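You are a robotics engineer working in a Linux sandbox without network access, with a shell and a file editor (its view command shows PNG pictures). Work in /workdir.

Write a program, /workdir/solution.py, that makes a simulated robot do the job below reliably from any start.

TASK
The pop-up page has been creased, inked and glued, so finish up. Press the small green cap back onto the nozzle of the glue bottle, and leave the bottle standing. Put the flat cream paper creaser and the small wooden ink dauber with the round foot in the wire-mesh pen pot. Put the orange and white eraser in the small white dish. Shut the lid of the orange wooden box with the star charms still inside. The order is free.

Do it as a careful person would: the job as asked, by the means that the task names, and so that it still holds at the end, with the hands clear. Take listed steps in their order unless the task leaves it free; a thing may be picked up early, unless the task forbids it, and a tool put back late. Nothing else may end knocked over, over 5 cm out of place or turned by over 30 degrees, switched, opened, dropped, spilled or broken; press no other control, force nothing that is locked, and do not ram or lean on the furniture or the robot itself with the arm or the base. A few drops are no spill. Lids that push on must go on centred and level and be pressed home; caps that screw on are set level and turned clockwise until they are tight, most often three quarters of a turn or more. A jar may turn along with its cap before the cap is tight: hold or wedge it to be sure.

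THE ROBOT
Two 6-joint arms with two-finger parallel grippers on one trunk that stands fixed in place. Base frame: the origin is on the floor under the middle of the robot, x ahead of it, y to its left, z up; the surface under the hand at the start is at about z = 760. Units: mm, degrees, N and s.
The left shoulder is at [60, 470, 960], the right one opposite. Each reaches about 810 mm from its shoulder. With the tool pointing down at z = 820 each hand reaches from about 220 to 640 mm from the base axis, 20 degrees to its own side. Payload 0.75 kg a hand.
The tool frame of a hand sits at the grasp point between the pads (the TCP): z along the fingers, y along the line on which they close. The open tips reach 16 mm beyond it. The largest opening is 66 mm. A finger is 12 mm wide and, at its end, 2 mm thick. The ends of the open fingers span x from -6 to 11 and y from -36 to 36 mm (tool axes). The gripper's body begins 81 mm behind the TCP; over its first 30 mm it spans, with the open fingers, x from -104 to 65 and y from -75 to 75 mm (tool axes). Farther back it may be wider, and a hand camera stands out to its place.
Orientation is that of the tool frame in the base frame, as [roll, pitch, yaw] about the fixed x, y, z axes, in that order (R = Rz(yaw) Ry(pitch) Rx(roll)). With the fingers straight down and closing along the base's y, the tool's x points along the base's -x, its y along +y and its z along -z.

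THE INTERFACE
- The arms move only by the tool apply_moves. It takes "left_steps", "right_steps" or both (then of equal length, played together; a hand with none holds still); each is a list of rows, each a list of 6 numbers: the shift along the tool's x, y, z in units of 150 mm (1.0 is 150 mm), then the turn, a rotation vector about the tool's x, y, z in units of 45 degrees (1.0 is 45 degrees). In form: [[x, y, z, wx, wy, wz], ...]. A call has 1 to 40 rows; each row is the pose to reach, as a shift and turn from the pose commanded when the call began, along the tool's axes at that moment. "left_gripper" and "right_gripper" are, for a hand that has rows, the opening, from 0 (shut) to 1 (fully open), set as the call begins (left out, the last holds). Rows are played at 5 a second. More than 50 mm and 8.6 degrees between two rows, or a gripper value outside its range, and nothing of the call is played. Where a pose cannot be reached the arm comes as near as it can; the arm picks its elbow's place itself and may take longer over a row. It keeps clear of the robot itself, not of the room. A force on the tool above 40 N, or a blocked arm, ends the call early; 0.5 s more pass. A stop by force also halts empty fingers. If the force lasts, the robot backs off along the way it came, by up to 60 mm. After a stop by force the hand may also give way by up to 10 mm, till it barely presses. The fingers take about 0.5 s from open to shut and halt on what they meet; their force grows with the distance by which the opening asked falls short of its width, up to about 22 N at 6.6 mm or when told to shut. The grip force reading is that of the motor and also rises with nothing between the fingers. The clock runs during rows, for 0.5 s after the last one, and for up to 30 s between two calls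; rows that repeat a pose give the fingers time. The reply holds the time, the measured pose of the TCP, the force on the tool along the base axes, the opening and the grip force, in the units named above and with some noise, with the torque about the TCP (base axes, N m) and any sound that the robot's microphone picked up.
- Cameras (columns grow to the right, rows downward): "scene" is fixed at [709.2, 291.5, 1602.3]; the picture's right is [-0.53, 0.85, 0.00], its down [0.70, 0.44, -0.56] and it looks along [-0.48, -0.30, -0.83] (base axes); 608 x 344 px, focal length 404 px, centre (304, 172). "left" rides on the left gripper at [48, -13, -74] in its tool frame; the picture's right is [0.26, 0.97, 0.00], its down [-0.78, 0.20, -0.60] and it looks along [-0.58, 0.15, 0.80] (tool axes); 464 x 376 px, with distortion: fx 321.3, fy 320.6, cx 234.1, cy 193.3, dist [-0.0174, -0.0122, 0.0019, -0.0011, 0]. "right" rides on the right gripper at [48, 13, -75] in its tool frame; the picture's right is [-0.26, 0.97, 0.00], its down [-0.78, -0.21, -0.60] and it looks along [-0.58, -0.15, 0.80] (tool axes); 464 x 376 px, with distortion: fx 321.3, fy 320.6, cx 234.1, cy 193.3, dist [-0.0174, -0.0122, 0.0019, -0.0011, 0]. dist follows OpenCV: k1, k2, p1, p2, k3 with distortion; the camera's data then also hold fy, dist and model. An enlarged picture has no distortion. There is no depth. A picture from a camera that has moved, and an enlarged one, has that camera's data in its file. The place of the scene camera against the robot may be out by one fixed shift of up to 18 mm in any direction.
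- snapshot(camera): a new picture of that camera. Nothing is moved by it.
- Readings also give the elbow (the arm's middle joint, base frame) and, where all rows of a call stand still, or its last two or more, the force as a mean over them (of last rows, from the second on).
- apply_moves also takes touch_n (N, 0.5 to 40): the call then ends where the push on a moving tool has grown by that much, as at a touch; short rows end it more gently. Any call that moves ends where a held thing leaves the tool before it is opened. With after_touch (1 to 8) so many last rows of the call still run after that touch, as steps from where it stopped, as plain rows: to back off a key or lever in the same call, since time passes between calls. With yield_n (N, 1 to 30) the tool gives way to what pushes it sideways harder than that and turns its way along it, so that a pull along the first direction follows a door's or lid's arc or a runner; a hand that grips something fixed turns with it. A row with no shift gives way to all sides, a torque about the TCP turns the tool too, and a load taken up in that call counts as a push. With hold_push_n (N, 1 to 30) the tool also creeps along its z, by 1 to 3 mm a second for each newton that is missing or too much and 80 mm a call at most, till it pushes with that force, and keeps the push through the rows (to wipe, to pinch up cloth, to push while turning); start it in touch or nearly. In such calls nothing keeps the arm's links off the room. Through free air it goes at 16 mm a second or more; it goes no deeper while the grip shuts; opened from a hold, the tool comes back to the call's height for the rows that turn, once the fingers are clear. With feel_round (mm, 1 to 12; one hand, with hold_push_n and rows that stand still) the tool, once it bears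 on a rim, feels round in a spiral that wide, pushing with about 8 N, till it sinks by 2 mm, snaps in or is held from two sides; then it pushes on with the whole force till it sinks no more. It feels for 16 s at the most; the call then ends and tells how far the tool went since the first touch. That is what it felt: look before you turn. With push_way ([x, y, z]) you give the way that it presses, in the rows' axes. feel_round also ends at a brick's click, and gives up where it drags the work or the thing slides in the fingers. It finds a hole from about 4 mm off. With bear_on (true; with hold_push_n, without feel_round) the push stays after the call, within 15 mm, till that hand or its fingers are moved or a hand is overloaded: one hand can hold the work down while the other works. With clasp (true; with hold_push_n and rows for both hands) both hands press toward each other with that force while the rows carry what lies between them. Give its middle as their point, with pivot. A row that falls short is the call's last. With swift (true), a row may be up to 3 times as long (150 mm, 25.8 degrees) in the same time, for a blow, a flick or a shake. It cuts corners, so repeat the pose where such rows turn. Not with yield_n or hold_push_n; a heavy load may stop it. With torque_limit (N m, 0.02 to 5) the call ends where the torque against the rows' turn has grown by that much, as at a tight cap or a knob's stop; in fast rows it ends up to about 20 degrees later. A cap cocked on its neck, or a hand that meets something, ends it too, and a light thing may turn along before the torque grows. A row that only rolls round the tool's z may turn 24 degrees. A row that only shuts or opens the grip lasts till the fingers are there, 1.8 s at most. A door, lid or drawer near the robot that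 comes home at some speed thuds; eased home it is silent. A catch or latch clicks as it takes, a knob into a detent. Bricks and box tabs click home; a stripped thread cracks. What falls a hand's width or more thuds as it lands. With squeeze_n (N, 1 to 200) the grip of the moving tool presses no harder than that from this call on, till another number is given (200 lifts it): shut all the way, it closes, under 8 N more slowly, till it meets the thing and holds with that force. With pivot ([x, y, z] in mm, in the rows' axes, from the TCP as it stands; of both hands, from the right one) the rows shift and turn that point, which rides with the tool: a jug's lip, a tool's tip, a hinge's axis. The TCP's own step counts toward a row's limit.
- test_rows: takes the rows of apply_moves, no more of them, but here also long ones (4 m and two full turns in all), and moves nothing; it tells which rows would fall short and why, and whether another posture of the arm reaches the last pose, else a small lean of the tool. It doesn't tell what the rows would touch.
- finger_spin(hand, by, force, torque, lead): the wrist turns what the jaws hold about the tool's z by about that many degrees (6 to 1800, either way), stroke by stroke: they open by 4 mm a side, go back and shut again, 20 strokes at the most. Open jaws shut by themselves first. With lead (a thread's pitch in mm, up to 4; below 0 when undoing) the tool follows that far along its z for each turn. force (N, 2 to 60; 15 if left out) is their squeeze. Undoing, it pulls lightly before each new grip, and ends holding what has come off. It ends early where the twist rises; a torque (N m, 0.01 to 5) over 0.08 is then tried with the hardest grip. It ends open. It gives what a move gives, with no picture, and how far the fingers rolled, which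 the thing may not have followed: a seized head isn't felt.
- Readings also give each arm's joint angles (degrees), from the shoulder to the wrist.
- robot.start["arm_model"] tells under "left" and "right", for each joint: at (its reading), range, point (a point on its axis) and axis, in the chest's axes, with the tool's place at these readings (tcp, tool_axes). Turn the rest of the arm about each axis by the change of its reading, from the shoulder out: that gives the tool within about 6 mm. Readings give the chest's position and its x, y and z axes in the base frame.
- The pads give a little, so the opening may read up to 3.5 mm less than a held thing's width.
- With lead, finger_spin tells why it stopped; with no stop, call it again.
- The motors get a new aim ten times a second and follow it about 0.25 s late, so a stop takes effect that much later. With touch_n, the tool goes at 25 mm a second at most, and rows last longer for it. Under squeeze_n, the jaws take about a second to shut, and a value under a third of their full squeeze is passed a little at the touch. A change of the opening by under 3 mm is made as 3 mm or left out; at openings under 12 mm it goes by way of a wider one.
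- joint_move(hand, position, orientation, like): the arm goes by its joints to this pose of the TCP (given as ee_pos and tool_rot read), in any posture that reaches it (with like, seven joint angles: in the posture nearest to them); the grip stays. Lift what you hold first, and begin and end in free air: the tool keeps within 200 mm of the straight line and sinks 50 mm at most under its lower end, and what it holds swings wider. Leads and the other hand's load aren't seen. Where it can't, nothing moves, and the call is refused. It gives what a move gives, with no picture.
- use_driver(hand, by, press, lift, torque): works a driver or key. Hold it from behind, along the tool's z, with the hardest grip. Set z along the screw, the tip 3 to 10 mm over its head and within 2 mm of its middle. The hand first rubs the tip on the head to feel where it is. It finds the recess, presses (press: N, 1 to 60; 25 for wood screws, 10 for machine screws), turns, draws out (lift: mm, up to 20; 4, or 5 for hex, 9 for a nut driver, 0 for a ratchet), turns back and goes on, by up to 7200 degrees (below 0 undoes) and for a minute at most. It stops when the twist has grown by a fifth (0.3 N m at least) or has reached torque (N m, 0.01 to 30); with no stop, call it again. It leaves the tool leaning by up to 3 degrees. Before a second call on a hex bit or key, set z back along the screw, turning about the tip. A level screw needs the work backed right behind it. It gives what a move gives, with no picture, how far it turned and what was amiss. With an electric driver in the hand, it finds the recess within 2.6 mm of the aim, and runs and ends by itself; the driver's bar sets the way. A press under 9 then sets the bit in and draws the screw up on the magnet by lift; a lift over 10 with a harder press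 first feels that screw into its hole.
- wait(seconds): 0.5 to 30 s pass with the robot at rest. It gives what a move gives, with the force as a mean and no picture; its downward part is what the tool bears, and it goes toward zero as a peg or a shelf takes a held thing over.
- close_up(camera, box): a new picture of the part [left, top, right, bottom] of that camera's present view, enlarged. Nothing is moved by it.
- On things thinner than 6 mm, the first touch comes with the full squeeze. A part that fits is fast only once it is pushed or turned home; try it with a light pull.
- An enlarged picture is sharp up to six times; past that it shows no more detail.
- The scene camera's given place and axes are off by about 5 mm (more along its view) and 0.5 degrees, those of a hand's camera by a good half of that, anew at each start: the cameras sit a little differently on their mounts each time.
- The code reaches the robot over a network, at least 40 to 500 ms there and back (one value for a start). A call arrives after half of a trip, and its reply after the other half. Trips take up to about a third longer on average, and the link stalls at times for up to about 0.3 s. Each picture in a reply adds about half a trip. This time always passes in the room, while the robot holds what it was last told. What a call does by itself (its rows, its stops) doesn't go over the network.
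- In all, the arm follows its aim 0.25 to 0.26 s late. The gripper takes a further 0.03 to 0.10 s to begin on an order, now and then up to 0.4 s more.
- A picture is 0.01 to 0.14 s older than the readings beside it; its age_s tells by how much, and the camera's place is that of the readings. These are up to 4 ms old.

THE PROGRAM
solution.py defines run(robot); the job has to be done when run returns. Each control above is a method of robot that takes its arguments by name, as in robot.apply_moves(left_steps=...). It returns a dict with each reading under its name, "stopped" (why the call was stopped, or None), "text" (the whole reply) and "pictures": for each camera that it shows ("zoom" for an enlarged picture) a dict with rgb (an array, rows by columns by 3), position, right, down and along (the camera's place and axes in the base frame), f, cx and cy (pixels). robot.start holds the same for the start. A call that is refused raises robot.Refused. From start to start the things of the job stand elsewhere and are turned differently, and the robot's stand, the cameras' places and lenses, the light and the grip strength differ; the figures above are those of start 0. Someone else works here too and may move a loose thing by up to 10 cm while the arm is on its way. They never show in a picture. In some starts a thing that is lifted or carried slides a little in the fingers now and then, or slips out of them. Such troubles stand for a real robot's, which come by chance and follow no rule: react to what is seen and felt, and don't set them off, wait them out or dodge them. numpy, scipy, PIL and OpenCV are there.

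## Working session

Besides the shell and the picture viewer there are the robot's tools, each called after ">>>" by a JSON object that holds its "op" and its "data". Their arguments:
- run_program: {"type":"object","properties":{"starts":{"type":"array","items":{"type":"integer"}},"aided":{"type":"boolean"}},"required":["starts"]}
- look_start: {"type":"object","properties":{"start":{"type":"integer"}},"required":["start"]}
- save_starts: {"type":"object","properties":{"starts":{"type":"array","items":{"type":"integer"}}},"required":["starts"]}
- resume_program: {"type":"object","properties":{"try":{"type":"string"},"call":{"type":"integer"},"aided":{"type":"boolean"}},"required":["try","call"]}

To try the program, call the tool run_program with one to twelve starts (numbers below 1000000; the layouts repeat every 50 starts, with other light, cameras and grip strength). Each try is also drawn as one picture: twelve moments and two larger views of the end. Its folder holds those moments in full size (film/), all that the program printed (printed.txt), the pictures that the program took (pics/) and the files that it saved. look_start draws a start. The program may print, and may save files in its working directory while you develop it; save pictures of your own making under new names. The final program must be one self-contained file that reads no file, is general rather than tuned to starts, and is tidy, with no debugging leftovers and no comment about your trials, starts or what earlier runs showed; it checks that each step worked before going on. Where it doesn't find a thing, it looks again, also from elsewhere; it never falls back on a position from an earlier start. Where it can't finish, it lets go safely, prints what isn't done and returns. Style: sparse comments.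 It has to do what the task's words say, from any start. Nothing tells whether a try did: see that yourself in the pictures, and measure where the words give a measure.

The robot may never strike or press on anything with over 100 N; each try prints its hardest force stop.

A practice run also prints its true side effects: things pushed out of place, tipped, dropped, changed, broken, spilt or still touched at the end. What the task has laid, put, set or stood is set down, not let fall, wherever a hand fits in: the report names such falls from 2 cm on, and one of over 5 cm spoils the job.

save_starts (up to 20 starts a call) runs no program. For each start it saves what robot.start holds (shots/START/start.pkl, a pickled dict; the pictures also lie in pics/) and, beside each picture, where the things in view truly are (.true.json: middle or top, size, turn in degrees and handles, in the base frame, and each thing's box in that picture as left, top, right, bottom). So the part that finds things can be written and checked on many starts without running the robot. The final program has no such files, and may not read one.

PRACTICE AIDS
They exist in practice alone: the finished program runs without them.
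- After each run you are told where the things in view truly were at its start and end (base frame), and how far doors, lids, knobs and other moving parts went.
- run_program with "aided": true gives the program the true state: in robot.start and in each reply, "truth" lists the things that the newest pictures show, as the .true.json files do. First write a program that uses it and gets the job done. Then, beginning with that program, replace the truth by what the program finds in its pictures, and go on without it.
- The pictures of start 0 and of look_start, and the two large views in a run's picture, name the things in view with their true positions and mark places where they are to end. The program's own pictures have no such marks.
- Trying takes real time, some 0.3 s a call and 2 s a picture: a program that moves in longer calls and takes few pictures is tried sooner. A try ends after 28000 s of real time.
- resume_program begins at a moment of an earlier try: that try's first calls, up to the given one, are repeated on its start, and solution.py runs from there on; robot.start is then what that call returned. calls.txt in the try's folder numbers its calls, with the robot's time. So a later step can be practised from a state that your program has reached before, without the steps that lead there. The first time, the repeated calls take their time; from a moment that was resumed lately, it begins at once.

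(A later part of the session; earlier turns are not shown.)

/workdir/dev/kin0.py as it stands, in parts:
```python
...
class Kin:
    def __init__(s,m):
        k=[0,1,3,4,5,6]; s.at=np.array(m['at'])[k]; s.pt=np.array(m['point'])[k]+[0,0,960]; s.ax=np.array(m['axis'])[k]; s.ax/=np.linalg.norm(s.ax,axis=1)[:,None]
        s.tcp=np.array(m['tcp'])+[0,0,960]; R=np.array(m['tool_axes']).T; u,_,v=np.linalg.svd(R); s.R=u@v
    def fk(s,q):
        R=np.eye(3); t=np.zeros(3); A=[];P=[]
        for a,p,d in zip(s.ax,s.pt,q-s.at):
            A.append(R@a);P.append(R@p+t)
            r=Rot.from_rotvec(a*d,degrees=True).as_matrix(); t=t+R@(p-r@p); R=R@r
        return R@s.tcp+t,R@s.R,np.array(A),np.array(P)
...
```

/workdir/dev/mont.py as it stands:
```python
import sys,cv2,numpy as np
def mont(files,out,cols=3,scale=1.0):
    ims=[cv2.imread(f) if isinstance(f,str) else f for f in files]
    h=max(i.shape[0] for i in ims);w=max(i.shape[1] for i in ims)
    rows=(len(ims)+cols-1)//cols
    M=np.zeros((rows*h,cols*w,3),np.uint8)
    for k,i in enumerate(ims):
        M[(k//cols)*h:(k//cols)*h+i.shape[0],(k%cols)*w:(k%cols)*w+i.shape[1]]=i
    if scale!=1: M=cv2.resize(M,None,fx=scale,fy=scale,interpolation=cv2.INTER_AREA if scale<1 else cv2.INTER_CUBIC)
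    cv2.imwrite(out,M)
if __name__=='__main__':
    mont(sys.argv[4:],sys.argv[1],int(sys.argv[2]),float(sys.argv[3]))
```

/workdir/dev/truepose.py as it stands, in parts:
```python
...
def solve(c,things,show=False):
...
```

>>> {"op": "run_program", "data": {"starts": [0,7,3], "aided": true}}

```text
start 0: the program ran to its end; ended at 92 s after 52 calls; force stops 2, the hardest at 43 N; side effects: none; picture: runs/007_start0/film.png
truly, at the start (base frame, mm): eraser middle [265.0, -47.0, 766.0], turned 70.0 degrees; trinket dish middle [322.0, 101.0, 773.0], turned -77.0 degrees; glue bottle middle [470.0, -72.0, 845.0], turned -3.0 degrees; ink dauber middle [463.0, 288.0, 795.0], turned -168.0 degrees; pen pot middle [448.0, 100.0, 809.0], turned -99.0 degrees; trinket box lid middle [480.0, -180.0, 821.0], turned to 110.0 degrees (shut 0.0, open 110.0); bone folder middle [303.0, 305.0, 763.0], turned 150.0 degrees; star charm middle [422.0, -152.0, 765.0], turned -81.0 degrees; wooden trinket box middle [430.0, -180.0, 774.0], turned -90.0 degrees; star charm middle [439.0, -181.0, 765.0], turned -61.0 degrees; star charm middle [423.0, -210.0, 765.0], turned -41.0 degrees; glue cap middle [450.0, 20.0, 771.0], turned -90.0 degrees; kelp sticker middle [543.0, -104.0, 774.0], its own corners [[529.0, -75.0, 774.0], [529.0, -132.0, 774.0], [557.0, -132.0, 774.0], [557.0, -75.0, 774.0]], 100% lying open; sailing boat chipboard shape middle [548.0, 83.0, 775.0], turned -90.0 degrees; fair winds sticker middle [576.0, -104.0, 774.0], its own corners [[564.0, -75.0, 774.0], [564.0, -132.0, 774.0], [588.0, -132.0, 774.0], [588.0, -75.0, 774.0]], 100% lying open; seahorse chipboard shape middle [560.0, 149.0, 775.0], turned -90.0 degrees
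truly, at the end (base frame, mm): eraser middle [265.0, -47.0, 766.0], turned 70.0 degrees; trinket dish middle [322.0, 101.0, 773.0], turned -77.0 degrees; glue bottle middle [470.0, -72.0, 845.0], turned -3.0 degrees; ink dauber middle [463.0, 288.0, 795.0], turned -168.0 degrees; pen pot middle [448.0, 100.0, 809.0], turned -99.0 degrees; trinket box lid middle [480.0, -180.0, 821.0], turned to 110.0 degrees (shut 0.0, open 110.0); bone folder middle [303.0, 305.0, 763.0], turned 150.0 degrees; star charm middle [423.0, -210.0, 765.0], turned -41.0 degrees; wooden trinket box middle [430.0, -180.0, 774.0], turned -90.0 degrees; star charm middle [439.0, -181.0, 765.0], turned -61.0 degrees; stapler arm middle [677.0, -485.0, 792.0], turned to -0.0 degrees (shut 0.0, open 7.0); glue cap middle [450.0, 20.0, 771.0], turned -90.0 degrees; stapler middle [680.0, -485.0, 774.0], turned -90.0 degrees; kelp sticker middle [543.0, -104.0, 774.0], its own corners [[529.0, -75.0, 774.0], [529.0, -132.0, 774.0], [557.0, -132.0, 774.0], [557.0, -75.0, 774.0]], 100% lying open; sailing boat chipboard shape middle [548.0, 83.0, 775.0], turned -90.0 degrees; seahorse chipboard shape middle [560.0, 149.0, 775.0], turned -90.0 degrees
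truly, parts that move: trinket box lid turns from 0 (shut) to 110 (open) degrees: 110 at the start, 110 to 110 on the way, 110 at the end; stapler arm turns from 0 (shut) to 7 (open) degrees: -0 at the start, -0 to -0 on the way, -0 at the end
.7, 27.8] None 77.3 []
rel [0, 0, 3] {} [373.8, -397.6, 776.1] [179.2, 1.0, -179.7] [2.8, -0.6, 2.1] stopped in row 3 (right hand): the force on the tool passed its limit at 43 N (the readings are from after the stop); the commanded pose is now the measured one 79.1 ['stops so far: 1, the hardest at 43 N', 'stopped in row 3 (right hand): the force on the tool passed its limit at 43 N (the readings are from after the stop); the commanded pose is now the measured one']
rel [0, 0, 3] {} [375.8, -397.0, 776.0] [179.0, 1.7, -179.8] [-0.2, -1.6, 7.6] None 80.5 ['stops so far: 1, the hardest at 43 N']
rel [0, 0, -15] {} [370.7, -398.0, 781.1] [179.3, 0.2, -179.8] [5.4, 1.1, -10.2] None 82.2 ['stops so far: 1, the hardest at 43 N']
rel [0, 0, -30] {} [368.4, -398.6, 810.0] [179.4, -0.1, -179.8] [-0.2, -1.0, -9.6] None 83.5 ['stops so far: 1, the hardest at 43 N']
rel [0, 0, 25] {} [376.0, -396.4, 797.1] [178.9, 1.5, -179.8] [-1.5, 0.6, 7.1] None 84.9 ['stops so far: 1, the hardest at 43 N']
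_pos: [378.1, -396.2, 776.0]
right_tool_rot: [178.8, 1.9, -179.8]
right_wrist_force: [1.7, -1.1, 5.3]
right_mean force: [-1.37, 0.35, 13.16]
right_moment: [0.1, -0.08, -0.02]
right_width: 0.0
right_grasp_force: 0.0
right_joint angles: [12.6, 18.7, 0.0, 127.6, 1.4, 31.6, 11.2]
right_elbow: [209.1, -437.1, 1224.9]
right joints allow a turn about the tool's z of: [160.0, -180.0]
chest position: [-0.3, 0.1, 960.2]
chest axes: [[1.0, 0.0, 0.0003], [0.0, 1.0, -0.0001], [-0.0003, 0.0001, 1.0]]
stops so far: 2, the hardest at 43 N
stopped in row 8 (right hand): the force on the tool passed its limit at 41 N (the readings are from after the stop); the commanded pose is now the measured one
rel [0, 0, -40] {} [372.0, -397.7, 807.9] [179.1, 0.9, -179.8] [0.1, 0.1, -9.3] None 88.4 ['stops so far: 2, the hardest at 43 N']
_pos: [362.3, -401.5, 817.5]
right_tool_rot: [-179.7, -2.1, -179.8]
right_wrist_force: [-0.4, -0.4, -9.7]
right_moment: [0.12, -0.3, -0.09]
right_width: 0.0
right_grasp_force: 0.0
right_joint angles: [12.6, 11.6, 0.0, 126.9, 0.3, 43.6, 12.2]
right_elbow: [176.0, -443.9, 1242.0]
chest position: [-0.1, -0.0, 960.2]
chest axes: [[1.0, 0.0, 0.0], [0.0, 1.0, 0.0], [0.0, 0.0, 1.0]]
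stops so far: 2, the hardest at 43 N
rel [0, 0, -20] {} [362.7, -401.8, 838.0] [-179.7, -2.1, -179.9] [0.1, 0.0, -10.5] None 90.9 ['stops so far: 2, the hardest at 43 N']
rel [0, 0, 20] {} [369.8, -400.0, 830.0] [179.9, -0.2, -179.8] [0.9, -0.6, 7.0] None 92.2 ['stops so far: 2, the hardest at 43 N']

start 7: the program ran to its end; ended at 90 s after 52 calls; force stops 2, the hardest at 52 N; side effects: none; picture: runs/007_start7/film.png
truly, at the start (base frame, mm): eraser middle [398.0, -253.0, 766.0], turned -131.0 degrees; trinket dish middle [326.0, -31.0, 773.0], turned 13.0 degrees; glue bottle middle [507.0, -87.0, 845.0], turned 86.0 degrees; ink dauber middle [472.0, 236.0, 795.0], turned 19.0 degrees; pen pot middle [505.0, 80.0, 809.0], turned -90.0 degrees; trinket box lid middle [530.0, -230.0, 821.0], turned to 110.0 degrees (shut 0.0, open 110.0); bone folder middle [318.0, 207.0, 763.0], turned -121.0 degrees; glue cap middle [500.0, -30.0, 771.0], turned -90.0 degrees; star charm middle [472.0, -202.0, 765.0], turned -81.0 degrees; wooden trinket box middle [480.0, -230.0, 774.0], turned -90.0 degrees; star charm middle [473.0, -260.0, 765.0], turned -41.0 degrees; star charm middle [489.0, -231.0, 765.0], turned -61.0 degrees; sailing boat chipboard shape middle [598.0, 33.0, 775.0], turned -90.0 degrees; kelp chipboard shape middle [600.0, -11.0, 775.0], turned -90.0 degrees; seahorse chipboard shape middle [610.0, 99.0, 775.0], turned -90.0 degrees; lighthouse chipboard shape middle [612.0, 70.0, 775.0], turned -90.0 degrees
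truly, at the end (base frame, mm): eraser middle [398.0, -253.0, 766.0], turned -131.0 degrees; trinket dish middle [326.0, -31.0, 773.0], turned 13.0 degrees; glue bottle middle [507.0, -87.0, 845.0], turned 86.0 degrees; ink dauber middle [472.0, 236.0, 795.0], turned 19.0 degrees; pen pot middle [505.0, 80.0, 809.0], turned -90.0 degrees; trinket box lid middle [530.0, -230.0, 821.0], turned to 110.0 degrees (shut 0.0, open 110.0); bone folder middle [318.0, 207.0, 763.0], turned -121.0 degrees; star charm middle [473.0, -260.0, 765.0], turned -41.0 degrees; wooden trinket box middle [480.0, -230.0, 774.0], turned -90.0 degrees; kelp sticker middle [593.0, -154.0, 774.0], its own corners [[579.0, -125.0, 774.0], [579.0, -182.0, 774.0], [607.0, -182.0, 774.0], [607.0, -125.0, 774.0]], 100% lying open; glue cap middle [500.0, -30.0, 771.0], turned -90.0 degrees; fair winds sticker middle [626.0, -154.0, 774.0], its own corners [[614.0, -125.0, 774.0], [614.0, -182.0, 774.0], [638.0, -182.0, 774.0], [638.0, -125.0, 774.0]], 100% lying open; stapler arm middle [727.0, -535.0, 792.0], turned to -0.0 degrees (shut 0.0, open 7.0); herring sticker middle [670.0, -155.0, 774.0], its own corners [[646.0, -127.0, 774.0], [646.0, -183.0, 774.0], [694.0, -183.0, 774.0], [694.0, -127.0, 774.0]], 100% lying open; stapler middle [730.0, -535.0, 774.0], turned -90.0 degrees; starfish sticker middle [621.0, -92.0, 774.0], its own corners [[601.0, -66.0, 774.0], [601.0, -118.0, 774.0], [651.0, -118.0, 774.0], [651.0, -66.0, 774.0]], 100% lying open
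truly, parts that move: trinket box lid turns from 0 (shut) to 110 (open) degrees: 110 at the start, 110 to 110 on the way, 110 at the end; stapler arm turns from 0 (shut) to 7 (open) degrees: -0 at the start, -0 to -0 on the way, -0 at the end
79.5, 0.6, -179.8] [-9.1, -3.7, 24.4] None 75.8 []
rel [0, 0, 3] {} [374.3, -396.5, 775.7] [179.5, 0.6, -179.8] [-12.5, -2.9, 34.3] None 77.2 []
rel [0, 0, 3] {} [374.1, -396.6, 776.1] [179.5, 0.5, -179.8] [-2.7, -1.4, 0.9] stopped in row 3 (right hand): the force on the tool passed its limit at 41 N (the readings are from after the stop); the commanded pose is now the measured one 78.3 ['stops so far: 1, the hardest at 41 N', 'stopped in row 3 (right hand): the force on the tool passed its limit at 41 N (the readings are from after the stop); the commanded pose is now the measured one']
rel [0, 0, -15] {} [369.7, -397.6, 783.8] [179.8, -0.6, -179.7] [2.2, 0.4, -10.0] None 80.0 ['stops so far: 1, the hardest at 41 N']
rel [0, 0, -30] {} [370.0, -398.8, 813.7] [179.8, -0.9, -179.8] [-2.1, 0.2, -9.8] None 81.3 ['stops so far: 1, the hardest at 41 N']
rel [0, 0, 25] {} [377.4, -397.2, 801.1] [179.4, 1.1, -179.8] [0.6, -0.5, 5.0] None 82.6 ['stops so far: 1, the hardest at 41 N']
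_pos: [379.0, -396.6, 776.0]
right_tool_rot: [179.4, 1.4, -179.8]
right_wrist_force: [-5.5, 0.6, 1.5]
right_mean force: [0.92, -0.59, 11.06]
right_moment: [0.05, -0.28, 0.05]
right_width: 0.0
right_grasp_force: 0.3
right_joint angles: [12.7, 19.0, 0.0, 126.9, 0.6, 32.7, 12.0]
right_elbow: [210.1, -436.1, 1224.1]
right joints allow a turn about the tool's z of: [160.0, -180.0]
chest position: [-0.1, -0.0, 959.9]
chest axes: [[1.0, 0.0001, 0.0001], [-0.0001, 1.0, -0.0001], [-0.0001, 0.0001, 1.0]]
stops so far: 2, the hardest at 52 N
stopped in row 8 (right hand): the force on the tool passed its limit at 52 N (the readings are from after the stop); the commanded pose is now the measured one
rel [0, 0, -40] {} [373.3, -397.5, 807.6] [179.6, 0.0, -179.8] [-0.2, -1.6, -10.2] None 86.2 ['stops so far: 2, the hardest at 52 N']
_pos: [366.1, -400.8, 819.9]
right_tool_rot: [-179.6, -1.5, 179.9]
right_wrist_force: [7.1, 1.2, -7.9]
right_moment: [0.11, -0.29, -0.07]
right_width: 0.0
right_grasp_force: 0.0
right_joint angles: [12.8, 11.5, 0.0, 126.4, 0.0, 43.7, 12.9]
right_elbow: [175.1, -444.0, 1241.9]
chest position: [-0.0, -0.1, 959.9]
chest axes: [[1.0, 0.0, 0.0], [0.0, 1.0, 0.0], [0.0, 0.0, 1.0]]
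stops so far: 2, the hardest at 52 N
rel [0, 0, -20] {} [362.5, -401.5, 838.1] [-179.4, -2.2, 179.8] [0.2, -0.5, -9.8] None 88.5 ['stops so far: 2, the hardest at 52 N']
rel [0, 0, 20] {} [369.8, -399.7, 829.7] [-179.9, -0.2, 179.8] [3.0, 0.2, 6.4] None 89.9 ['stops so far: 2, the hardest at 52 N']

start 3: the program ran to its end; ended at 83 s after 52 calls; force stops 2, the hardest at 48 N; side effects: none; picture: runs/007_start3/film.png
truly, at the start (base frame, mm): eraser middle [325.0, -208.0, 766.0], turned -87.0 degrees; trinket dish middle [296.0, -10.0, 773.0], turned -8.0 degrees; glue bottle middle [421.0, -92.0, 845.0], turned 106.0 degrees; ink dauber middle [460.0, 303.0, 795.0], turned -68.0 degrees; pen pot middle [432.0, 69.0, 809.0], turned 109.0 degrees; trinket box lid middle [480.0, -230.0, 821.0], turned to 110.0 degrees (shut 0.0, open 110.0); bone folder middle [324.0, 316.0, 763.0], turned -134.0 degrees; glue cap middle [450.0, -30.0, 771.0], turned -90.0 degrees; sailing boat chipboard shape middle [548.0, 33.0, 775.0], turned -90.0 degrees; seahorse chipboard shape middle [560.0, 99.0, 775.0], turned -90.0 degrees; lighthouse chipboard shape middle [562.0, 70.0, 775.0], turned -90.0 degrees; kelp chipboard shape middle [550.0, -11.0, 775.0], turned -90.0 degrees; star charm middle [422.0, -202.0, 765.0], turned -81.0 degrees; wooden trinket box middle [430.0, -230.0, 774.0], turned -90.0 degrees; starfish sticker middle [571.0, -92.0, 774.0], its own corners [[551.0, -66.0, 774.0], [551.0, -118.0, 774.0], [601.0, -118.0, 774.0], [601.0, -66.0, 774.0]], 100% lying open; star charm middle [423.0, -260.0, 765.0], turned -41.0 degrees
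truly, at the end (base frame, mm): eraser middle [325.0, -208.0, 766.0], turned -87.0 degrees; trinket dish middle [296.0, -10.0, 773.0], turned -8.0 degrees; glue bottle middle [421.0, -92.0, 845.0], turned 106.0 degrees; ink dauber middle [460.0, 303.0, 795.0], turned -68.0 degrees; pen pot middle [432.0, 69.0, 809.0], turned 109.0 degrees; trinket box lid middle [480.0, -230.0, 821.0], turned to 110.0 degrees (shut 0.0, open 110.0); bone folder middle [324.0, 316.0, 763.0], turned -134.0 degrees; star charm middle [423.0, -260.0, 765.0], turned -41.0 degrees; wooden trinket box middle [430.0, -230.0, 774.0], turned -90.0 degrees; star charm middle [439.0, -231.0, 765.0], turned -61.0 degrees; star charm middle [422.0, -202.0, 765.0], turned -81.0 degrees; kelp sticker middle [543.0, -154.0, 774.0], its own corners [[529.0, -125.0, 774.0], [529.0, -182.0, 774.0], [557.0, -182.0, 774.0], [557.0, -125.0, 774.0]], 100% lying open; glue cap middle [450.0, -30.0, 771.0], turned -90.0 degrees; fair winds sticker middle [576.0, -154.0, 774.0], its own corners [[564.0, -125.0, 774.0], [564.0, -182.0, 774.0], [588.0, -182.0, 774.0], [588.0, -125.0, 774.0]], 100% lying open; sailing boat chipboard shape middle [548.0, 33.0, 775.0], turned -90.0 degrees; seahorse chipboard shape middle [560.0, 99.0, 775.0], turned -90.0 degrees
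truly, parts that move: trinket box lid turns from 0 (shut) to 110 (open) degrees: 110 at the start, 110 to 110 on the way, 110 at the end; stapler arm turns from 0 (shut) to 7 (open) degrees: -0 at the start, -0 to -0 on the way, -0 at the end
96.3, 775.7] [179.2, 0.5, 179.8] [-13.2, -3.2, 22.3] None 70.2 []
rel [0, 0, 3] {} [372.4, -396.4, 775.6] [179.2, 0.5, 179.8] [-14.3, -4.4, 30.1] None 71.3 []
rel [0, 0, 3] {} [372.8, -395.2, 776.0] [178.9, 0.6, 179.7] [0.4, 0.4, -0.5] stopped in row 3 (right hand): the force on the tool passed its limit at 40 N (the readings are from after the stop); the commanded pose is now the measured one 72.4 ['stops so far: 1, the hardest at 40 N', 'stopped in row 3 (right hand): the force on the tool passed its limit at 40 N (the readings are from after the stop); the commanded pose is now the measured one']
rel [0, 0, -15] {} [368.3, -397.3, 785.7] [179.3, -0.6, 179.9] [1.9, 0.2, -9.3] None 73.7 ['stops so far: 1, the hardest at 40 N']
rel [0, 0, -30] {} [366.7, -397.5, 815.7] [179.4, -0.8, 179.7] [-1.1, -2.2, -9.3] None 74.9 ['stops so far: 1, the hardest at 40 N']
rel [0, 0, 25] {} [375.5, -396.0, 801.0] [179.0, 1.2, 179.7] [3.8, -0.7, 6.1] None 76.1 ['stops so far: 1, the hardest at 40 N']
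_pos: [376.1, -395.9, 775.8]
right_tool_rot: [178.9, 1.2, 179.6]
right_wrist_force: [-0.6, -0.1, 4.9]
right_mean force: [0.45, -0.2, 10.78]
right_moment: [0.0, -0.19, 0.03]
right_width: 0.3
right_grasp_force: 1.0
right_joint angles: [12.7, 18.8, 0.0, 127.5, 1.5, 32.4, 11.8]
right_elbow: [209.0, -435.9, 1225.1]
right joints allow a turn about the tool's z of: [160.0, -180.0]
chest position: [-0.0, 0.2, 959.9]
chest axes: [[1.0, 0.0, 0.0002], [0.0, 1.0, -0.0001], [-0.0002, 0.0001, 1.0]]
stops so far: 2, the hardest at 48 N
stopped in row 8 (right hand): the force on the tool passed its limit at 48 N (the readings are from after the stop); the commanded pose is now the measured one
rel [0, 0, -40] {} [369.9, -396.6, 807.1] [179.0, 0.2, 179.7] [-1.2, -0.3, -9.7] None 79.4 ['stops so far: 2, the hardest at 48 N']
_pos: [362.3, -401.9, 818.2]
right_tool_rot: [-179.4, -2.2, 179.7]
right_wrist_force: [-2.0, -1.7, -8.8]
right_moment: [0.14, -0.27, -0.05]
right_width: 0.0
right_grasp_force: 0.1
right_joint angles: [12.7, 11.6, 0.0, 126.8, -0.1, 43.9, 13.0]
right_elbow: [176.0, -444.0, 1242.0]
chest position: [0.2, 0.1, 959.9]
chest axes: [[1.0, 0.0, 0.0], [0.0, 1.0, 0.0], [0.0, 0.0, 1.0]]
stops so far: 2, the hardest at 48 N
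rel [0, 0, -20] {} [363.1, -401.8, 838.2] [-179.4, -2.2, 179.8] [-1.7, -0.6, -10.3] None 81.5 ['stops so far: 2, the hardest at 48 N']
rel [0, 0, 20] {} [368.4, -400.6, 828.3] [-179.8, -0.3, 179.8] [2.9, 0.5, 6.5] None 82.7 ['stops so far: 2, the hardest at 48 N']
```

```bash
cd /workdir; grep -v "^left_\|^chest\|^right_\(width\|grasp\|elbow\|moment\)" runs/007_start7/printed.txt | head -14 | cut -c1-260; cat > dev/lag0.py <<'E'
import sys,pickle,numpy as np
sys.path.insert(0,'dev')
from kin0 import *
def jac(K,q):
    t,R,A,P=K.fk(q); return t,R,np.vstack([np.cross(A,t-P).T,A.T])
def ik(K,p,R,q):
    for _ in range(30):
        t,Rq,J=jac(K,q); e=np.r_[p-t,Rot.from_matrix(R@Rq.T).as_rotvec()]; q=q+np.degrees(np.linalg.solve(J,e))
    return q
for s in (0,7,3):
    L=pickle.load(open(f'runs/007_start{s}/log.pkl','rb')); K=Kin(L['start']['arm_model']['right'])
    prev=None; D=[]
    for tag,p,R,r,*_ in L['hand']:
        if tag!='free': break
        q0=np.array(r['right_joint angles'])[[0,1,3,4,5,6]]
        q=ik(K,np.array(r['right_ee_pos']),Rot.from_euler('xyz',r['right_tool_rot'],degrees=True).as_matrix(),q0); qc=ik(K,p,R,q0)
        t,_,J=jac(K,q); J[:3]/=1000; tau=J.T@np.r_[r['right_wrist_force'],r['right_moment']]
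        if prev is not None:
            pp,RR=prev; dR=Rot.from_matrix(RR.T@R).as_rotvec()
            qb=ik(K,p+(pp-p)*0.15,R@Rot.from_rotvec(-dR*0.15).as_matrix(),qc); D.append(np.r_[qc-qb,qc-q,tau])
        prev=p,R
    D=np.array(D); print('start',s)
    for j in range(6):
        d,lag,tau=D[:,j],D[:,6+j],D[:,12+j]; m=np.abs(d)>0.3
        A=np.c_[np.sign(d[m]),np.ones(m.sum())]; x=np.linalg.lstsq(A,lag[m],rcond=None)[0]; y=np.linalg.lstsq(A,tau[m],rcond=None)[0]
        B=np.c_[lag,np.ones(len(lag))]; k=np.linalg.lstsq(B,tau,rcond=None)[0]
        print(j,'band,bias',x,'res',np.std(lag[m]-A@x).round(2),'tau band,bias',y,' k(Nm/deg),off',k,'res',np.std(tau-B@k).round(2))
    if s==7:
        for tag,p,R,r,*_ in L['hand']:
            if tag in('touch','rel'):
                q=np.array(r['right_joint angles'])[[0,1,3,4,5,6]]; t,_,J=jac(K,q); J[:3]/=1000
                print(tag,p,r['right_ee_pos'],r['right_wrist_force'],J.T@np.r_[r['right_wrist_force'],r['right_moment']])
E
python3 dev/lag0.py
```

```text
go r [ 370. -400.  760.] err [ 2.9  3.4 16. ] [ 0.5 -0.3  0.2] F [-3.4, -0.7, -1.6] stopped in row 8 (right hand): the force on the tool changed by as much as was asked; the commanded pose now lies on the row's line, as far along as the tool got 68.0
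_pos: [372.9, -396.6, 776.0]
right_tool_rot: [179.5, 0.3, -179.8]
right_wrist_force: [-3.4, -0.7, -1.6]
right_joint angles: [12.9, 18.8, 0.0, 127.4, 0.8, 33.5, 12.0]
right joints allow a turn about the tool's z of: [160.0, -180.0]
stopped in row 8 (right hand): the force on the tool changed by as much as was asked; the commanded pose now lies on the row's line, as far along as the tool got
[372.7, -396.7, 776.1] [-3.7, -0.9, -1.2]
[372.9, -396.7, 776.1] [-2.8, -0.3, -0.8]
rel [0, 0, 3] {} [373.9, -396.3, 776.1] [179.4, 0.5, -179.8] [-2.4, -1.2, 6.7] None 73.2 []
rel [0, 0, 3] {} [374.0, -396.4, 776.0] [179.4, 0.5, -179.8] [-6.9, -2.0, 15.3] None 74.5 []
rel [0, 0, 3] {} [374.2, -396.4, 775.8] [179.5, 0.6, -179.8] [-9.1, -3.7, 24.4] None 75.8 []
rel [0, 0, 3] {} [374.3, -396.5, 775.7] [179.5, 0.6, -179.8] [-12.5, -2.9, 34.3] None 77.2 []
rel [0, 0, 3] {} [374.1, -396.6, 776.1] [179.5, 0.5, -179.8] [-2.7, -1.4, 0.9] stopped in row 3 (right hand): the force on the tool passed its limit at 41 N (the readings are from after the stop); the commanded pose is now the measured one 78.3 ['stops so far:
start 0
0 band,bias [0.12 0.28] res 0.12 tau band,bias [-0.31 -0.06]  k(Nm/deg),off [-0.86  0.18] res 0.54
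1 band,bias [ 0.8 -0.1] res 0.22 tau band,bias [0.02 0.35]  k(Nm/deg),off [0.04 0.36] res 1.12
2 band,bias [ 0.42 -0.15] res 0.21 tau band,bias [-3.81  0.24]  k(Nm/deg),off [-7.34 -0.99] res 1.8
3 band,bias [ 0.17 -0.58] res 0.2 tau band,bias [ 0.04 -0.  ]  k(Nm/deg),off [-0.02 -0.04] res 0.22
4 band,bias [0.33 0.02] res 0.24 tau band,bias [ 0.9  -0.22]  k(Nm/deg),off [ 2.29 -0.28] res 2.04
5 band,bias [0.22 0.38] res 0.25 tau band,bias [-0.01 -0.  ]  k(Nm/deg),off [-0.02  0.01] res 0.05
start 7
0 band,bias [0.13 0.18] res 0.19 tau band,bias [-0.24  0.05]  k(Nm/deg),off [-0.52  0.16] res 0.47
1 band,bias [ 0.72 -0.26] res 0.24 tau band,bias [0.11 0.32]  k(Nm/deg),off [0.21 0.44] res 1.13
2 band,bias [ 0.43 -0.19] res 0.27 tau band,bias [-3.87  0.25]  k(Nm/deg),off [-5.98 -0.94] res 2.57
3 band,bias [ 0.18 -0.46] res 0.24 tau band,bias [0.06 0.03]  k(Nm/deg),off [0.16 0.08] res 0.2
4 band,bias [0.3 0. ] res 0.26 tau band,bias [ 0.97 -0.18]  k(Nm/deg),off [ 1.31 -0.18] res 2.19
5 band,bias [0.21 0.31] res 0.3 tau band,bias [ 0.01 -0.01]  k(Nm/deg),off [-0.   -0.01] res 0.05
touch None [372.9, -396.7, 776.1] [-2.8, -0.3, -0.8] [0.07 0.51 1.13 0.08 0.3  0.04]
rel [0, 0, 3] [373.9, -396.3, 776.1] [-2.4, -1.2, 6.7] [-0.27 -1.39  0.33  0.02  0.8   0.07]
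rel [0, 0, 3] [374.0, -396.4, 776.0] [-6.9, -2.0, 15.3] [-0.18 -3.23  1.01  0.04  1.79  0.06]
rel [0, 0, 3] [374.2, -396.4, 775.8] [-9.1, -3.7, 24.4] [-0.54 -5.4   0.9  -0.08  2.56  0.06]
rel [0, 0, 3] [374.3, -396.5, 775.7] [-12.5, -2.9, 34.3] [-0.03 -7.76  0.9   0.08  3.43  0.05]
rel [0, 0, 3] [374.1, -396.6, 776.1] [-2.7, -1.4, 0.9] [-0.29  0.    0.92 -0.04  0.34  0.05]
rel [0, 0, -15] [369.7, -397.6, 783.8] [2.2, 0.4, -10.0] [-0.07  2.46  0.39  0.02 -0.8   0.03]
rel [0, 0, -30] [370.0, -398.8, 813.7] [-2.1, 0.2, -9.8] [0.07 3.07 2.42 0.23 0.04 0.14]
rel [0, 0, 25] [377.4, -397.2, 801.1] [0.6, -0.5, 5.0] [-0.24 -1.41 -0.87  0.    0.18  0.04]
rel [0, 0, -40] [373.3, -397.5, 807.6] [-0.2, -1.6, -10.2] [-0.51  3.02  1.85 -0.15 -0.24  0.02]
rel [0, 0, -20] [362.5, -401.5, 838.1] [0.2, -0.5, -9.8] [-0.2   2.69  1.65 -0.01 -0.44  0.04]
rel [0, 0, 20] [369.8, -399.7, 829.7] [3.0, 0.2, 6.4] [-0.18 -2.13 -2.27 -0.01 -0.29  0.03]
start 3
0 band,bias [0.21 0.08] res 0.16 tau band,bias [-0.26 -0.01]  k(Nm/deg),off [-0.51  0.04] res 0.51
1 band,bias [ 0.77 -0.3 ] res 0.3 tau band,bias [0.18 0.32]  k(Nm/deg),off [0.19 0.44] res 1.18
2 band,bias [ 0.44 -0.11] res 0.28 tau band,bias [-3.94  0.28]  k(Nm/deg),off [-6.56 -0.62] res 2.1
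3 band,bias [ 0.17 -0.41] res 0.22 tau band,bias [ 0.06 -0.04]  k(Nm/deg),off [0.12 0.01] res 0.22
4 band,bias [ 0.25 -0.01] res 0.32 tau band,bias [ 1.02 -0.27]  k(Nm/deg),off [ 1.01 -0.23] res 2.2
5 band,bias [0.23 0.09] res 0.23 tau band,bias [-0.   -0.01]  k(Nm/deg),off [-0.   -0.01] res 0.04
```

```bash
cd /workdir
python3 - <<'E'
import sys,pickle,cv2,numpy as np
sys.path.insert(0,'dev')
from mont import mont
L=pickle.load(open('runs/006_start7/log.pkl','rb'))
own=[h for h in L['hand'] if h[0]=='own']
ims=[(255*(h[4]['pictures']['zoom']['rgb'][...,::-1]/255.)**0.6).astype(np.uint8) for h in own]
mont([ims[i] for i in (0,2,4,6)],'dev/m.png',4,1.0)
print({k:v for k,v in own[0][4]['pictures']['zoom'].items() if k!='rgb'})
E
```

```text
{'position': array([ 281. , -316.7,  970.7]), 'right': array([0.257 , 0.9664, 0.0024]), 'down': array([ 0.7823, -0.2095,  0.5865]), 'along': array([ 0.5673, -0.1489, -0.8099]), 'f': 606.2, 'cx': 224.0, 'cy': 244.6, 'age_s': 0.036}
```

View /workdir/dev/m.png

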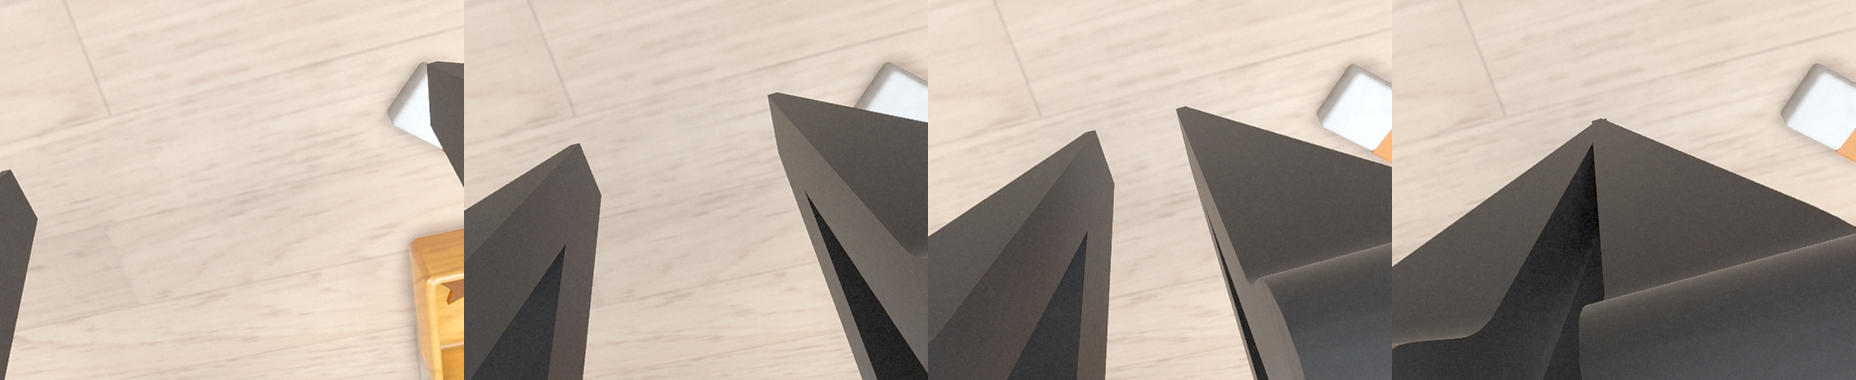

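```bash
cd /workdir; mkdir -p src
cat > src/10_geometry.py <<'E'
"""Tidies the craft table: caps the glue, puts the tools and the eraser away, shuts the box.

Lengths are in mm, angles in degrees, poses are 4 x 4 matrices (or stacks of them) in the base frame.
"""
import itertools

import cv2
import numpy as np
from scipy.optimize import least_squares
from scipy.spatial.transform import Rotation

TABLE = 760.0
UP = np.array([0.0, 0.0, 1.0])


class Trouble(Exception):
    """A step did not go as planned and has to be begun anew."""


# ---------------------------------------------------------------- geometry

def shift(x=0.0, y=0.0, z=0.0):
    offset = np.stack(np.broadcast_arrays(x, y, z), -1)
    pose = np.tile(np.eye(4), offset.shape[:-1] + (1, 1))
    pose[..., :3, 3] = offset
    return pose


def turn(axis, angle):
    angle = np.radians(angle)
    i, j = {'x': (1, 2), 'y': (2, 0), 'z': (0, 1)}[axis]
    pose = np.tile(np.eye(4), np.shape(angle) + (1, 1))
    pose[..., i, i] = pose[..., j, j] = np.cos(angle)
    pose[..., j, i] = np.sin(angle)
    pose[..., i, j] = -np.sin(angle)
    return pose


def make_pose(rotation, position):
    pose = np.eye(4)
    pose[:3, :3], pose[:3, 3] = rotation.as_matrix(), position
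    return pose


def nudge(vector):
    """The pose of a shift and a rotation vector."""
    return make_pose(Rotation.from_rotvec(vector[3:], degrees=True), vector[:3])


def as_vector(pose):
    return np.r_[pose[:3, 3], Rotation.from_matrix(pose[:3, :3]).as_rotvec(degrees=True)]


def inverse(pose):
    return np.linalg.inv(pose)


def place(pose):
    return pose[..., :3, 3]


def carry(pose, points):
    """Points (n, 3) as seen from outside the pose or each pose of a stack."""
    return points @ np.swapaxes(pose[..., :3, :3], -1, -2) + pose[..., None, :3, 3]


def norm(vectors):
    return np.linalg.norm(vectors, axis=-1)


def unit(vectors):
    return vectors / np.maximum(norm(vectors), 1e-9)[..., None]


def grid(*axes):
    """All combinations of the values, as one flat array for each axis."""
    return [a.ravel().astype(float) for a in np.meshgrid(*axes, indexing='ij')]


def aim(heading, tilt=0.0):
    """The tool pointing down, then tilted toward the heading, which its camera also faces."""
    return turn('z', heading) @ turn('y', 180.0 - np.asarray(tilt))


E
cat > src/20_arm.py <<'E'
# ---------------------------------------------------------------- arms

OPENING = 66.0
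FRICTION_LAG = np.array([0.15, 0.75, 0.42, 0.17, 0.3, 0.22])


class Arm:
    """One arm. Joint angles are the true ones; the motors read them less self.offsets."""

    def __init__(self, robot, side):
        self.robot, self.side = robot, side
        self.sign = 1 if side == 'left' else -1
        model = robot.start['arm_model'][side]
        points = np.array(model['point']) + robot.start['chest position']
        tool = make_pose(Rotation.from_matrix(np.transpose(model['tool_axes'])),
                         np.add(model['tcp'], robot.start['chest position']))
        self.shoulder = points[1]
        self.lengths = norm(np.diff([points[1], points[3], points[5], place(tool)], axis=0))
        self.motors = self.solve(tool)
        self.limits = self._limits(model)
        self.command = self.motors.copy()
        self.offsets = np.zeros(6)
        self.given_mount = inverse(tool) @ camera_pose(robot.start['pictures'][side])
        self.mount = self.given_mount
        self.opening = OPENING
        self.reply = robot.start

    def _limits(self, model):
        joints = [0, 1, 3, 4, 5, 6]
        axes = [frame[:3, k] for frame, k in zip(self.frames(self.motors), (2, 1, 1, 0, 1, 0))]
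        sense = np.sign(np.sum(axes * np.array(model['axis'])[joints], axis=1))
        ends = np.array(model['range'])[joints] - np.array(model['at'])[joints, None]
        limits = np.sort(self.motors[:, None] + sense[:, None] * ends) + [6, -6]
        # Keep off the stretched elbow and the straight wrist.
        limits[2, 0], limits[4, 0] = 14, 12
        return limits

    def frames(self, q):
        q = np.moveaxis(q, -1, 0)
        waist = shift(*self.shoulder) @ turn('z', q[0])
        upper = waist @ turn('y', q[1])
        elbow = upper @ shift(self.lengths[0]) @ turn('y', q[2])
        forearm = elbow @ turn('x', q[3])
        wrist = forearm @ shift(self.lengths[1]) @ turn('y', q[4])
        return waist, upper, elbow, forearm, wrist, wrist @ turn('x', q[5])

    def forward(self, q):
        return self.frames(q)[5] @ shift(self.lengths[2]) @ turn('y', 90)

    def solve(self, pose):
        a, b, c = self.lengths
        d = place(pose) - c * pose[..., :3, 2] - self.shoulder
        waist = np.arctan2(d[..., 1], d[..., 0])
        elbow = np.arccos(np.clip((norm(d) ** 2 - a * a - b * b) / (2 * a * b), -1, 1))
        upper = -np.arctan2(d[..., 2], norm(d[..., :2])) - np.arctan2(b * np.sin(elbow), a + b * np.cos(elbow))
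        m = turn('y', -np.degrees(upper + elbow)) @ turn('z', -np.degrees(waist)) @ pose @ turn('y', -90)
        return np.degrees(np.stack([waist, upper, elbow, np.arctan2(m[..., 1, 0], -m[..., 2, 0]),
                                    np.arccos(np.clip(m[..., 0, 0], -1, 1)),
                                    np.arctan2(m[..., 0, 1], m[..., 0, 2])], -1))

    def leeway(self, q):
        """Degrees left to the nearest joint limit."""
        motors = q - self.offsets
        return np.minimum(motors - self.limits[:, 0], self.limits[:, 1] - motors).min(-1)

    @property
    def joints(self):
        return self.motors + self.offsets

    @property
    def pose(self):
        return self.forward(self.joints)

    @property
    def width(self):
        return self.reading('width')

    def reading(self, name):
        return np.array(self.reply[f'{self.side}_{name}'], float)

    def read(self, reply):
        self.reply = reply
        rotation = Rotation.from_euler('xyz', self.reading('tool_rot'), degrees=True)
        self.motors = self.solve(make_pose(rotation, self.reading('ee_pos')))

    def play(self, commands, **options):
        """Plays rows of motor angles. Returns why they were cut short, if they were."""
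        for first in range(0, len(commands), 40):
            part = np.array(commands[first:first + 40])
            steps = inverse(self.forward(self.command)) @ self.forward(part)
            rows = [(as_vector(step) / np.repeat([150, 45], 3)).tolist() for step in steps]
            reply = self.robot.apply_moves(**{f'{self.side}_steps': rows}, **options)
            self.read(reply)
            stopped = reply['stopped'] or ('out of reach' if 'approached as far as' in reply['text'] else None)
            if stopped is None:
                self.command = part[-1]
            elif 'lies on the row' in stopped:
                line = subdivide(np.vstack([self.command, part]), 10)
                self.command = line[np.argmin(norm(place(self.forward(line)) - place(self.forward(self.motors))))]
                return stopped
            else:
                self.command = self.motors.copy()
                return stopped
        return None

    def follow(self, path, step=30.0, **options):
        """Moves through joint angles, leading each joint by the lag that its friction causes."""
        corners = np.vstack([self.joints, path])
        fine = subdivide(corners, 40)
        poses = self.forward(fine)
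        spans = np.maximum(norm(np.diff(place(poses), axis=0)) / step,
                           norm(np.diff(poses[:, :3, :3], axis=0).reshape(-1, 9)) / 0.15)
        progress = np.r_[0, np.cumsum(spans)]
        count = int(progress[-1]) + 1
        # The last rows of a long move are shorter, so that the arm does not overshoot.
        marks = np.arange(1, count + 1) if count < 3 else np.r_[1:count, count - 0.4, count - 0.1, count]
        rows = np.stack([np.interp(marks * progress[-1] / count, progress, joint) for joint in fine.T], -1)
        lag, commands = np.clip(self.command - self.motors, -FRICTION_LAG, FRICTION_LAG), []
        for before, row in zip([self.joints, *rows], rows):
            lag = np.clip(lag + 25 * (row - before), -FRICTION_LAG, FRICTION_LAG)
            commands.append(row - self.offsets + lag)
        stopped = self.play(commands, **options)
        if stopped is None:
            # Whatever a joint that moved far still lacks is an error in the tracked command.
            moved = np.abs(corners[-1] - corners[-2]) > 2
            self.command = self.command + 0.4 * moved * np.clip(self.joints - rows[-1], -1, 1)
        return stopped

    def line(self, target, start=None):
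        """Joint angles along the straight way to the target."""
        start = self.pose if start is None else start
        way = as_vector(inverse(start) @ target)
        count = int(max(norm(way[:3]) / 10, norm(way[3:]) / 5)) + 1
        return self.solve(np.array([start @ nudge(way * k / count) for k in range(1, count + 1)]))

    def move(self, target, **options):
        path = self.line(target)
        if self.leeway(path).min() < -4:
            raise Trouble('out of reach')
        return self.follow(path, **options)

    def settle(self, target, tolerance=0.8, tries=6):
        """Corrects the pose until the readings put the tool within the tolerance."""
        for _ in range(tries):
            if norm(place(self.pose) - place(target)) < tolerance:
                break
            self.follow([self.solve(target)])

    def grip(self, opening, rows=3, **options):
        self.opening = float(np.clip(opening, 0, OPENING))
        self.play([self.command] * rows, **{f'{self.side}_gripper': self.opening / OPENING}, **options)


def subdivide(corners, parts):
    marks = np.linspace(0, len(corners) - 1, (len(corners) - 1) * parts + 1)
    return np.stack([np.interp(marks, np.arange(len(corners)), column) for column in corners.T], -1)


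E
cat > src/30_camera.py <<'E'
# ---------------------------------------------------------------- pictures

def camera_pose(picture):
    axes = np.transpose([picture['right'], picture['down'], picture['along']])
    return make_pose(Rotation.from_matrix(axes), picture['position'])


def blur(image, sigma):
    return cv2.GaussianBlur(image, (0, 0), sigma)


def masked_blur(image, mask, sigma):
    return blur(image * mask, sigma) / (blur(mask, sigma) + 1e-6)


class View:
    """A picture without distortion, and the pose of its camera."""

    def __init__(self, picture):
        self.rgb = np.asarray(picture['rgb'])
        self.f, self.centre = picture['f'], np.array([picture['cx'], picture['cy']])
        self.size = np.array(self.rgb.shape[1::-1])
        self.pose = self.given_pose = camera_pose(picture)

    def project(self, points):
        local = (points - place(self.pose)) @ self.pose[:3, :3]
        depth = np.maximum(local[..., 2:], 1e-3)
        return self.centre + self.f * local[..., :2] / depth

    def contains(self, pixels, margin=0):
        return np.all((pixels >= margin) & (pixels <= self.size - 1 - margin), -1)

    def rays(self, pixels):
        """Directions in the camera's own axes."""
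        return unit(np.c_[pixels - self.centre, np.full(len(pixels), self.f)])


class Camera:
    def __init__(self, robot, name):
        self.robot, self.name = robot, name
        self.whole = View(robot.start['pictures'][name])

    def shoot(self, pixel=None, zoom=1.0):
        half = self.whole.size / 2 / zoom
        middle = half if pixel is None else np.clip(pixel, half, self.whole.size - half)
        box = np.clip(np.r_[middle - half, middle + half], 0, np.tile(self.whole.size, 2))
        reply = self.robot.close_up(camera=self.name, box=box.round(1).tolist())
        return View(reply['pictures']['zoom'])


E
cat > dev/exp4.py <<'E'
import pickle
def run(robot):
    np.set_printoptions(suppress=True, precision=1, linewidth=160)
    arms = [Arm(robot, s) for s in ('left', 'right')]
    log = dict(start=robot.start, scene=[], hand=[], tips=[], touch=[], err=[])
    for a in arms: a.follow([a.solve(shift(240, a.sign*470, 1080) @ aim(0, 0))])
    cam = Camera(robot, 'scene')
    x, y = grid(np.arange(250, 570, 20), np.arange(-370, 470, 20))
    px = cam.whole.project(np.c_[x, y, 0*x+TABLE]); px = px[cam.whole.contains(px)]
    half = cam.whole.size/2/3
    while len(px) > 8:
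        cand = np.c_[tuple(grid(np.linspace(half[0], cam.whole.size[0]-half[0], 25), np.linspace(half[1], cam.whole.size[1]-half[1], 25)))]
        inside = np.all(np.abs(px[None]-cand[:,None]) < half-2, -1)
        k = inside.sum(1).argmax()
        log['scene'].append(cam.shoot(cand[k], 3).__dict__); px = px[~inside[k]]
    for a in arms:
        c = Camera(robot, a.side); s = a.sign
        for i,(x, y, z, h, t) in enumerate([(300,380,1010,0,-10),(260,230,1020,0,-5),(270,70,1020,-10,0),(400,200,1000,-80,0),(430,300,1000,-140,-10),(330,130,1000,30,-20),(360,330,990,-40,15)]):
            T = shift(x, s*y, z) @ aim(s*h, t); q = a.solve(T)
            if a.leeway(q) < 0: print('limit', a.side, i, q); continue
            st = a.follow([q]); e0 = place(a.pose)-place(T)
            log['err'].append((e0, a.joints-q, st))
            log['hand'].append((a.side, c.shoot().__dict__))
            if i == 0:
                a.grip(46); log['tips'].append((a.side, a.width, c.shoot([234,150], 2).__dict__)); a.grip(66)
        a.follow([a.solve(shift(240, a.sign*470, 1080) @ aim(0, 0))])
    a = arms[1]; c = Camera(robot, 'right')
    for x, y, h, t in [(330,-420,0,0),(460,-440,40,0),(400,-560,-20,0),(400,-420,0,30)]:
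        T = shift(x, y, 830) @ aim(h, t)
        a.follow([a.solve(shift(z=60)@T)]); a.grip(66); a.move(T); errs=[]
        for k in range(4):
            errs.append(norm(place(a.pose)-place(T))); a.settle(T, 0.3, 1)
        log['hand'].append(('low', c.shoot().__dict__))
        a.grip(0); a.move(shift(z=-38)@T, step=10)
        st = a.move(shift(z=-68)@T, step=3, touch_n=3)
        log['touch'].append((a.motors, st)); print(np.array(errs), a.reading('ee_pos'), a.reading('wrist_force'))
        a.move(shift(z=60)@T)
    log['truth'] = robot.snapshot(camera='scene').get('truth')
    pickle.dump(log, open('log.pkl', 'wb'))
E
cat > dev/build.sh <<'E'
#!/bin/sh
cd /workdir; cat src/*.py "$@" > solution.py; python3 -c "import ast;ast.parse(open('solution.py').read())"
E
chmod +x dev/build.sh; dev/build.sh dev/exp4.py; python3 - <<'E'
import pickle,numpy as np
exec(open('/workdir/solution.py').read())
np.set_printoptions(suppress=True, precision=2, linewidth=160)
class R: start=pickle.load(open('/workdir/shots/0/start.pkl','rb'))
for s in('left','right'):
    a=Arm(R,s); print(a.motors,a.lengths,a.limits.T,place(a.pose),a.given_mount)
    sg=a.sign
    print([a.leeway(a.solve(shift(x, sg*y, z) @ aim(sg*h, t))).round() for x,y,z,h,t in [(240,470,1080,0,0),(300,380,1010,0,-10),(260,230,1020,0,-5),(270,70,1020,-10,0),(400,200,1000,-80,0),(430,300,1000,-140,-10),(330,130,1000,30,-20),(360,330,990,-40,15)]])
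E
```

```text
[-50.98 -67.    66.63   0.11  91.07 -50.95] [305.82 300.04 199.72] [[-169.01 -176.77   14.   -168.97   12.   -169.06]
 [ 168.99  -14.77  160.78  169.03  119.97  168.94]] [ 322.8  146.2 1044. ] [[  0.26  -0.78  -0.58  48.85]
 [  0.97   0.21   0.15 -12.64]
 [  0.    -0.6    0.8  -74.14]
 [  0.     0.     0.     1.  ]]
[np.float64(23.0), np.float64(32.0), np.float64(35.0), np.float64(31.0), np.float64(37.0), np.float64(44.0), np.float64(31.0), np.float64(48.0)]
[ 51.7  -62.98  60.9    0.18  92.75  51.6 ] [305.9  299.99 199.81] [[-168.99 -176.78   14.   -169.03   12.   -168.95]
 [ 169.01  -14.78  160.78  168.97  119.98  169.05]] [ 329.9 -127.1 1043.8] [[ -0.26  -0.78  -0.58  47.58]
 [  0.97  -0.21  -0.15  12.46]
 [  0.    -0.6    0.8  -73.64]
 [  0.     0.     0.     1.  ]]
[np.float64(23.0), np.float64(32.0), np.float64(35.0), np.float64(31.0), np.float64(37.0), np.float64(44.0), np.float64(31.0), np.float64(48.0)]
```

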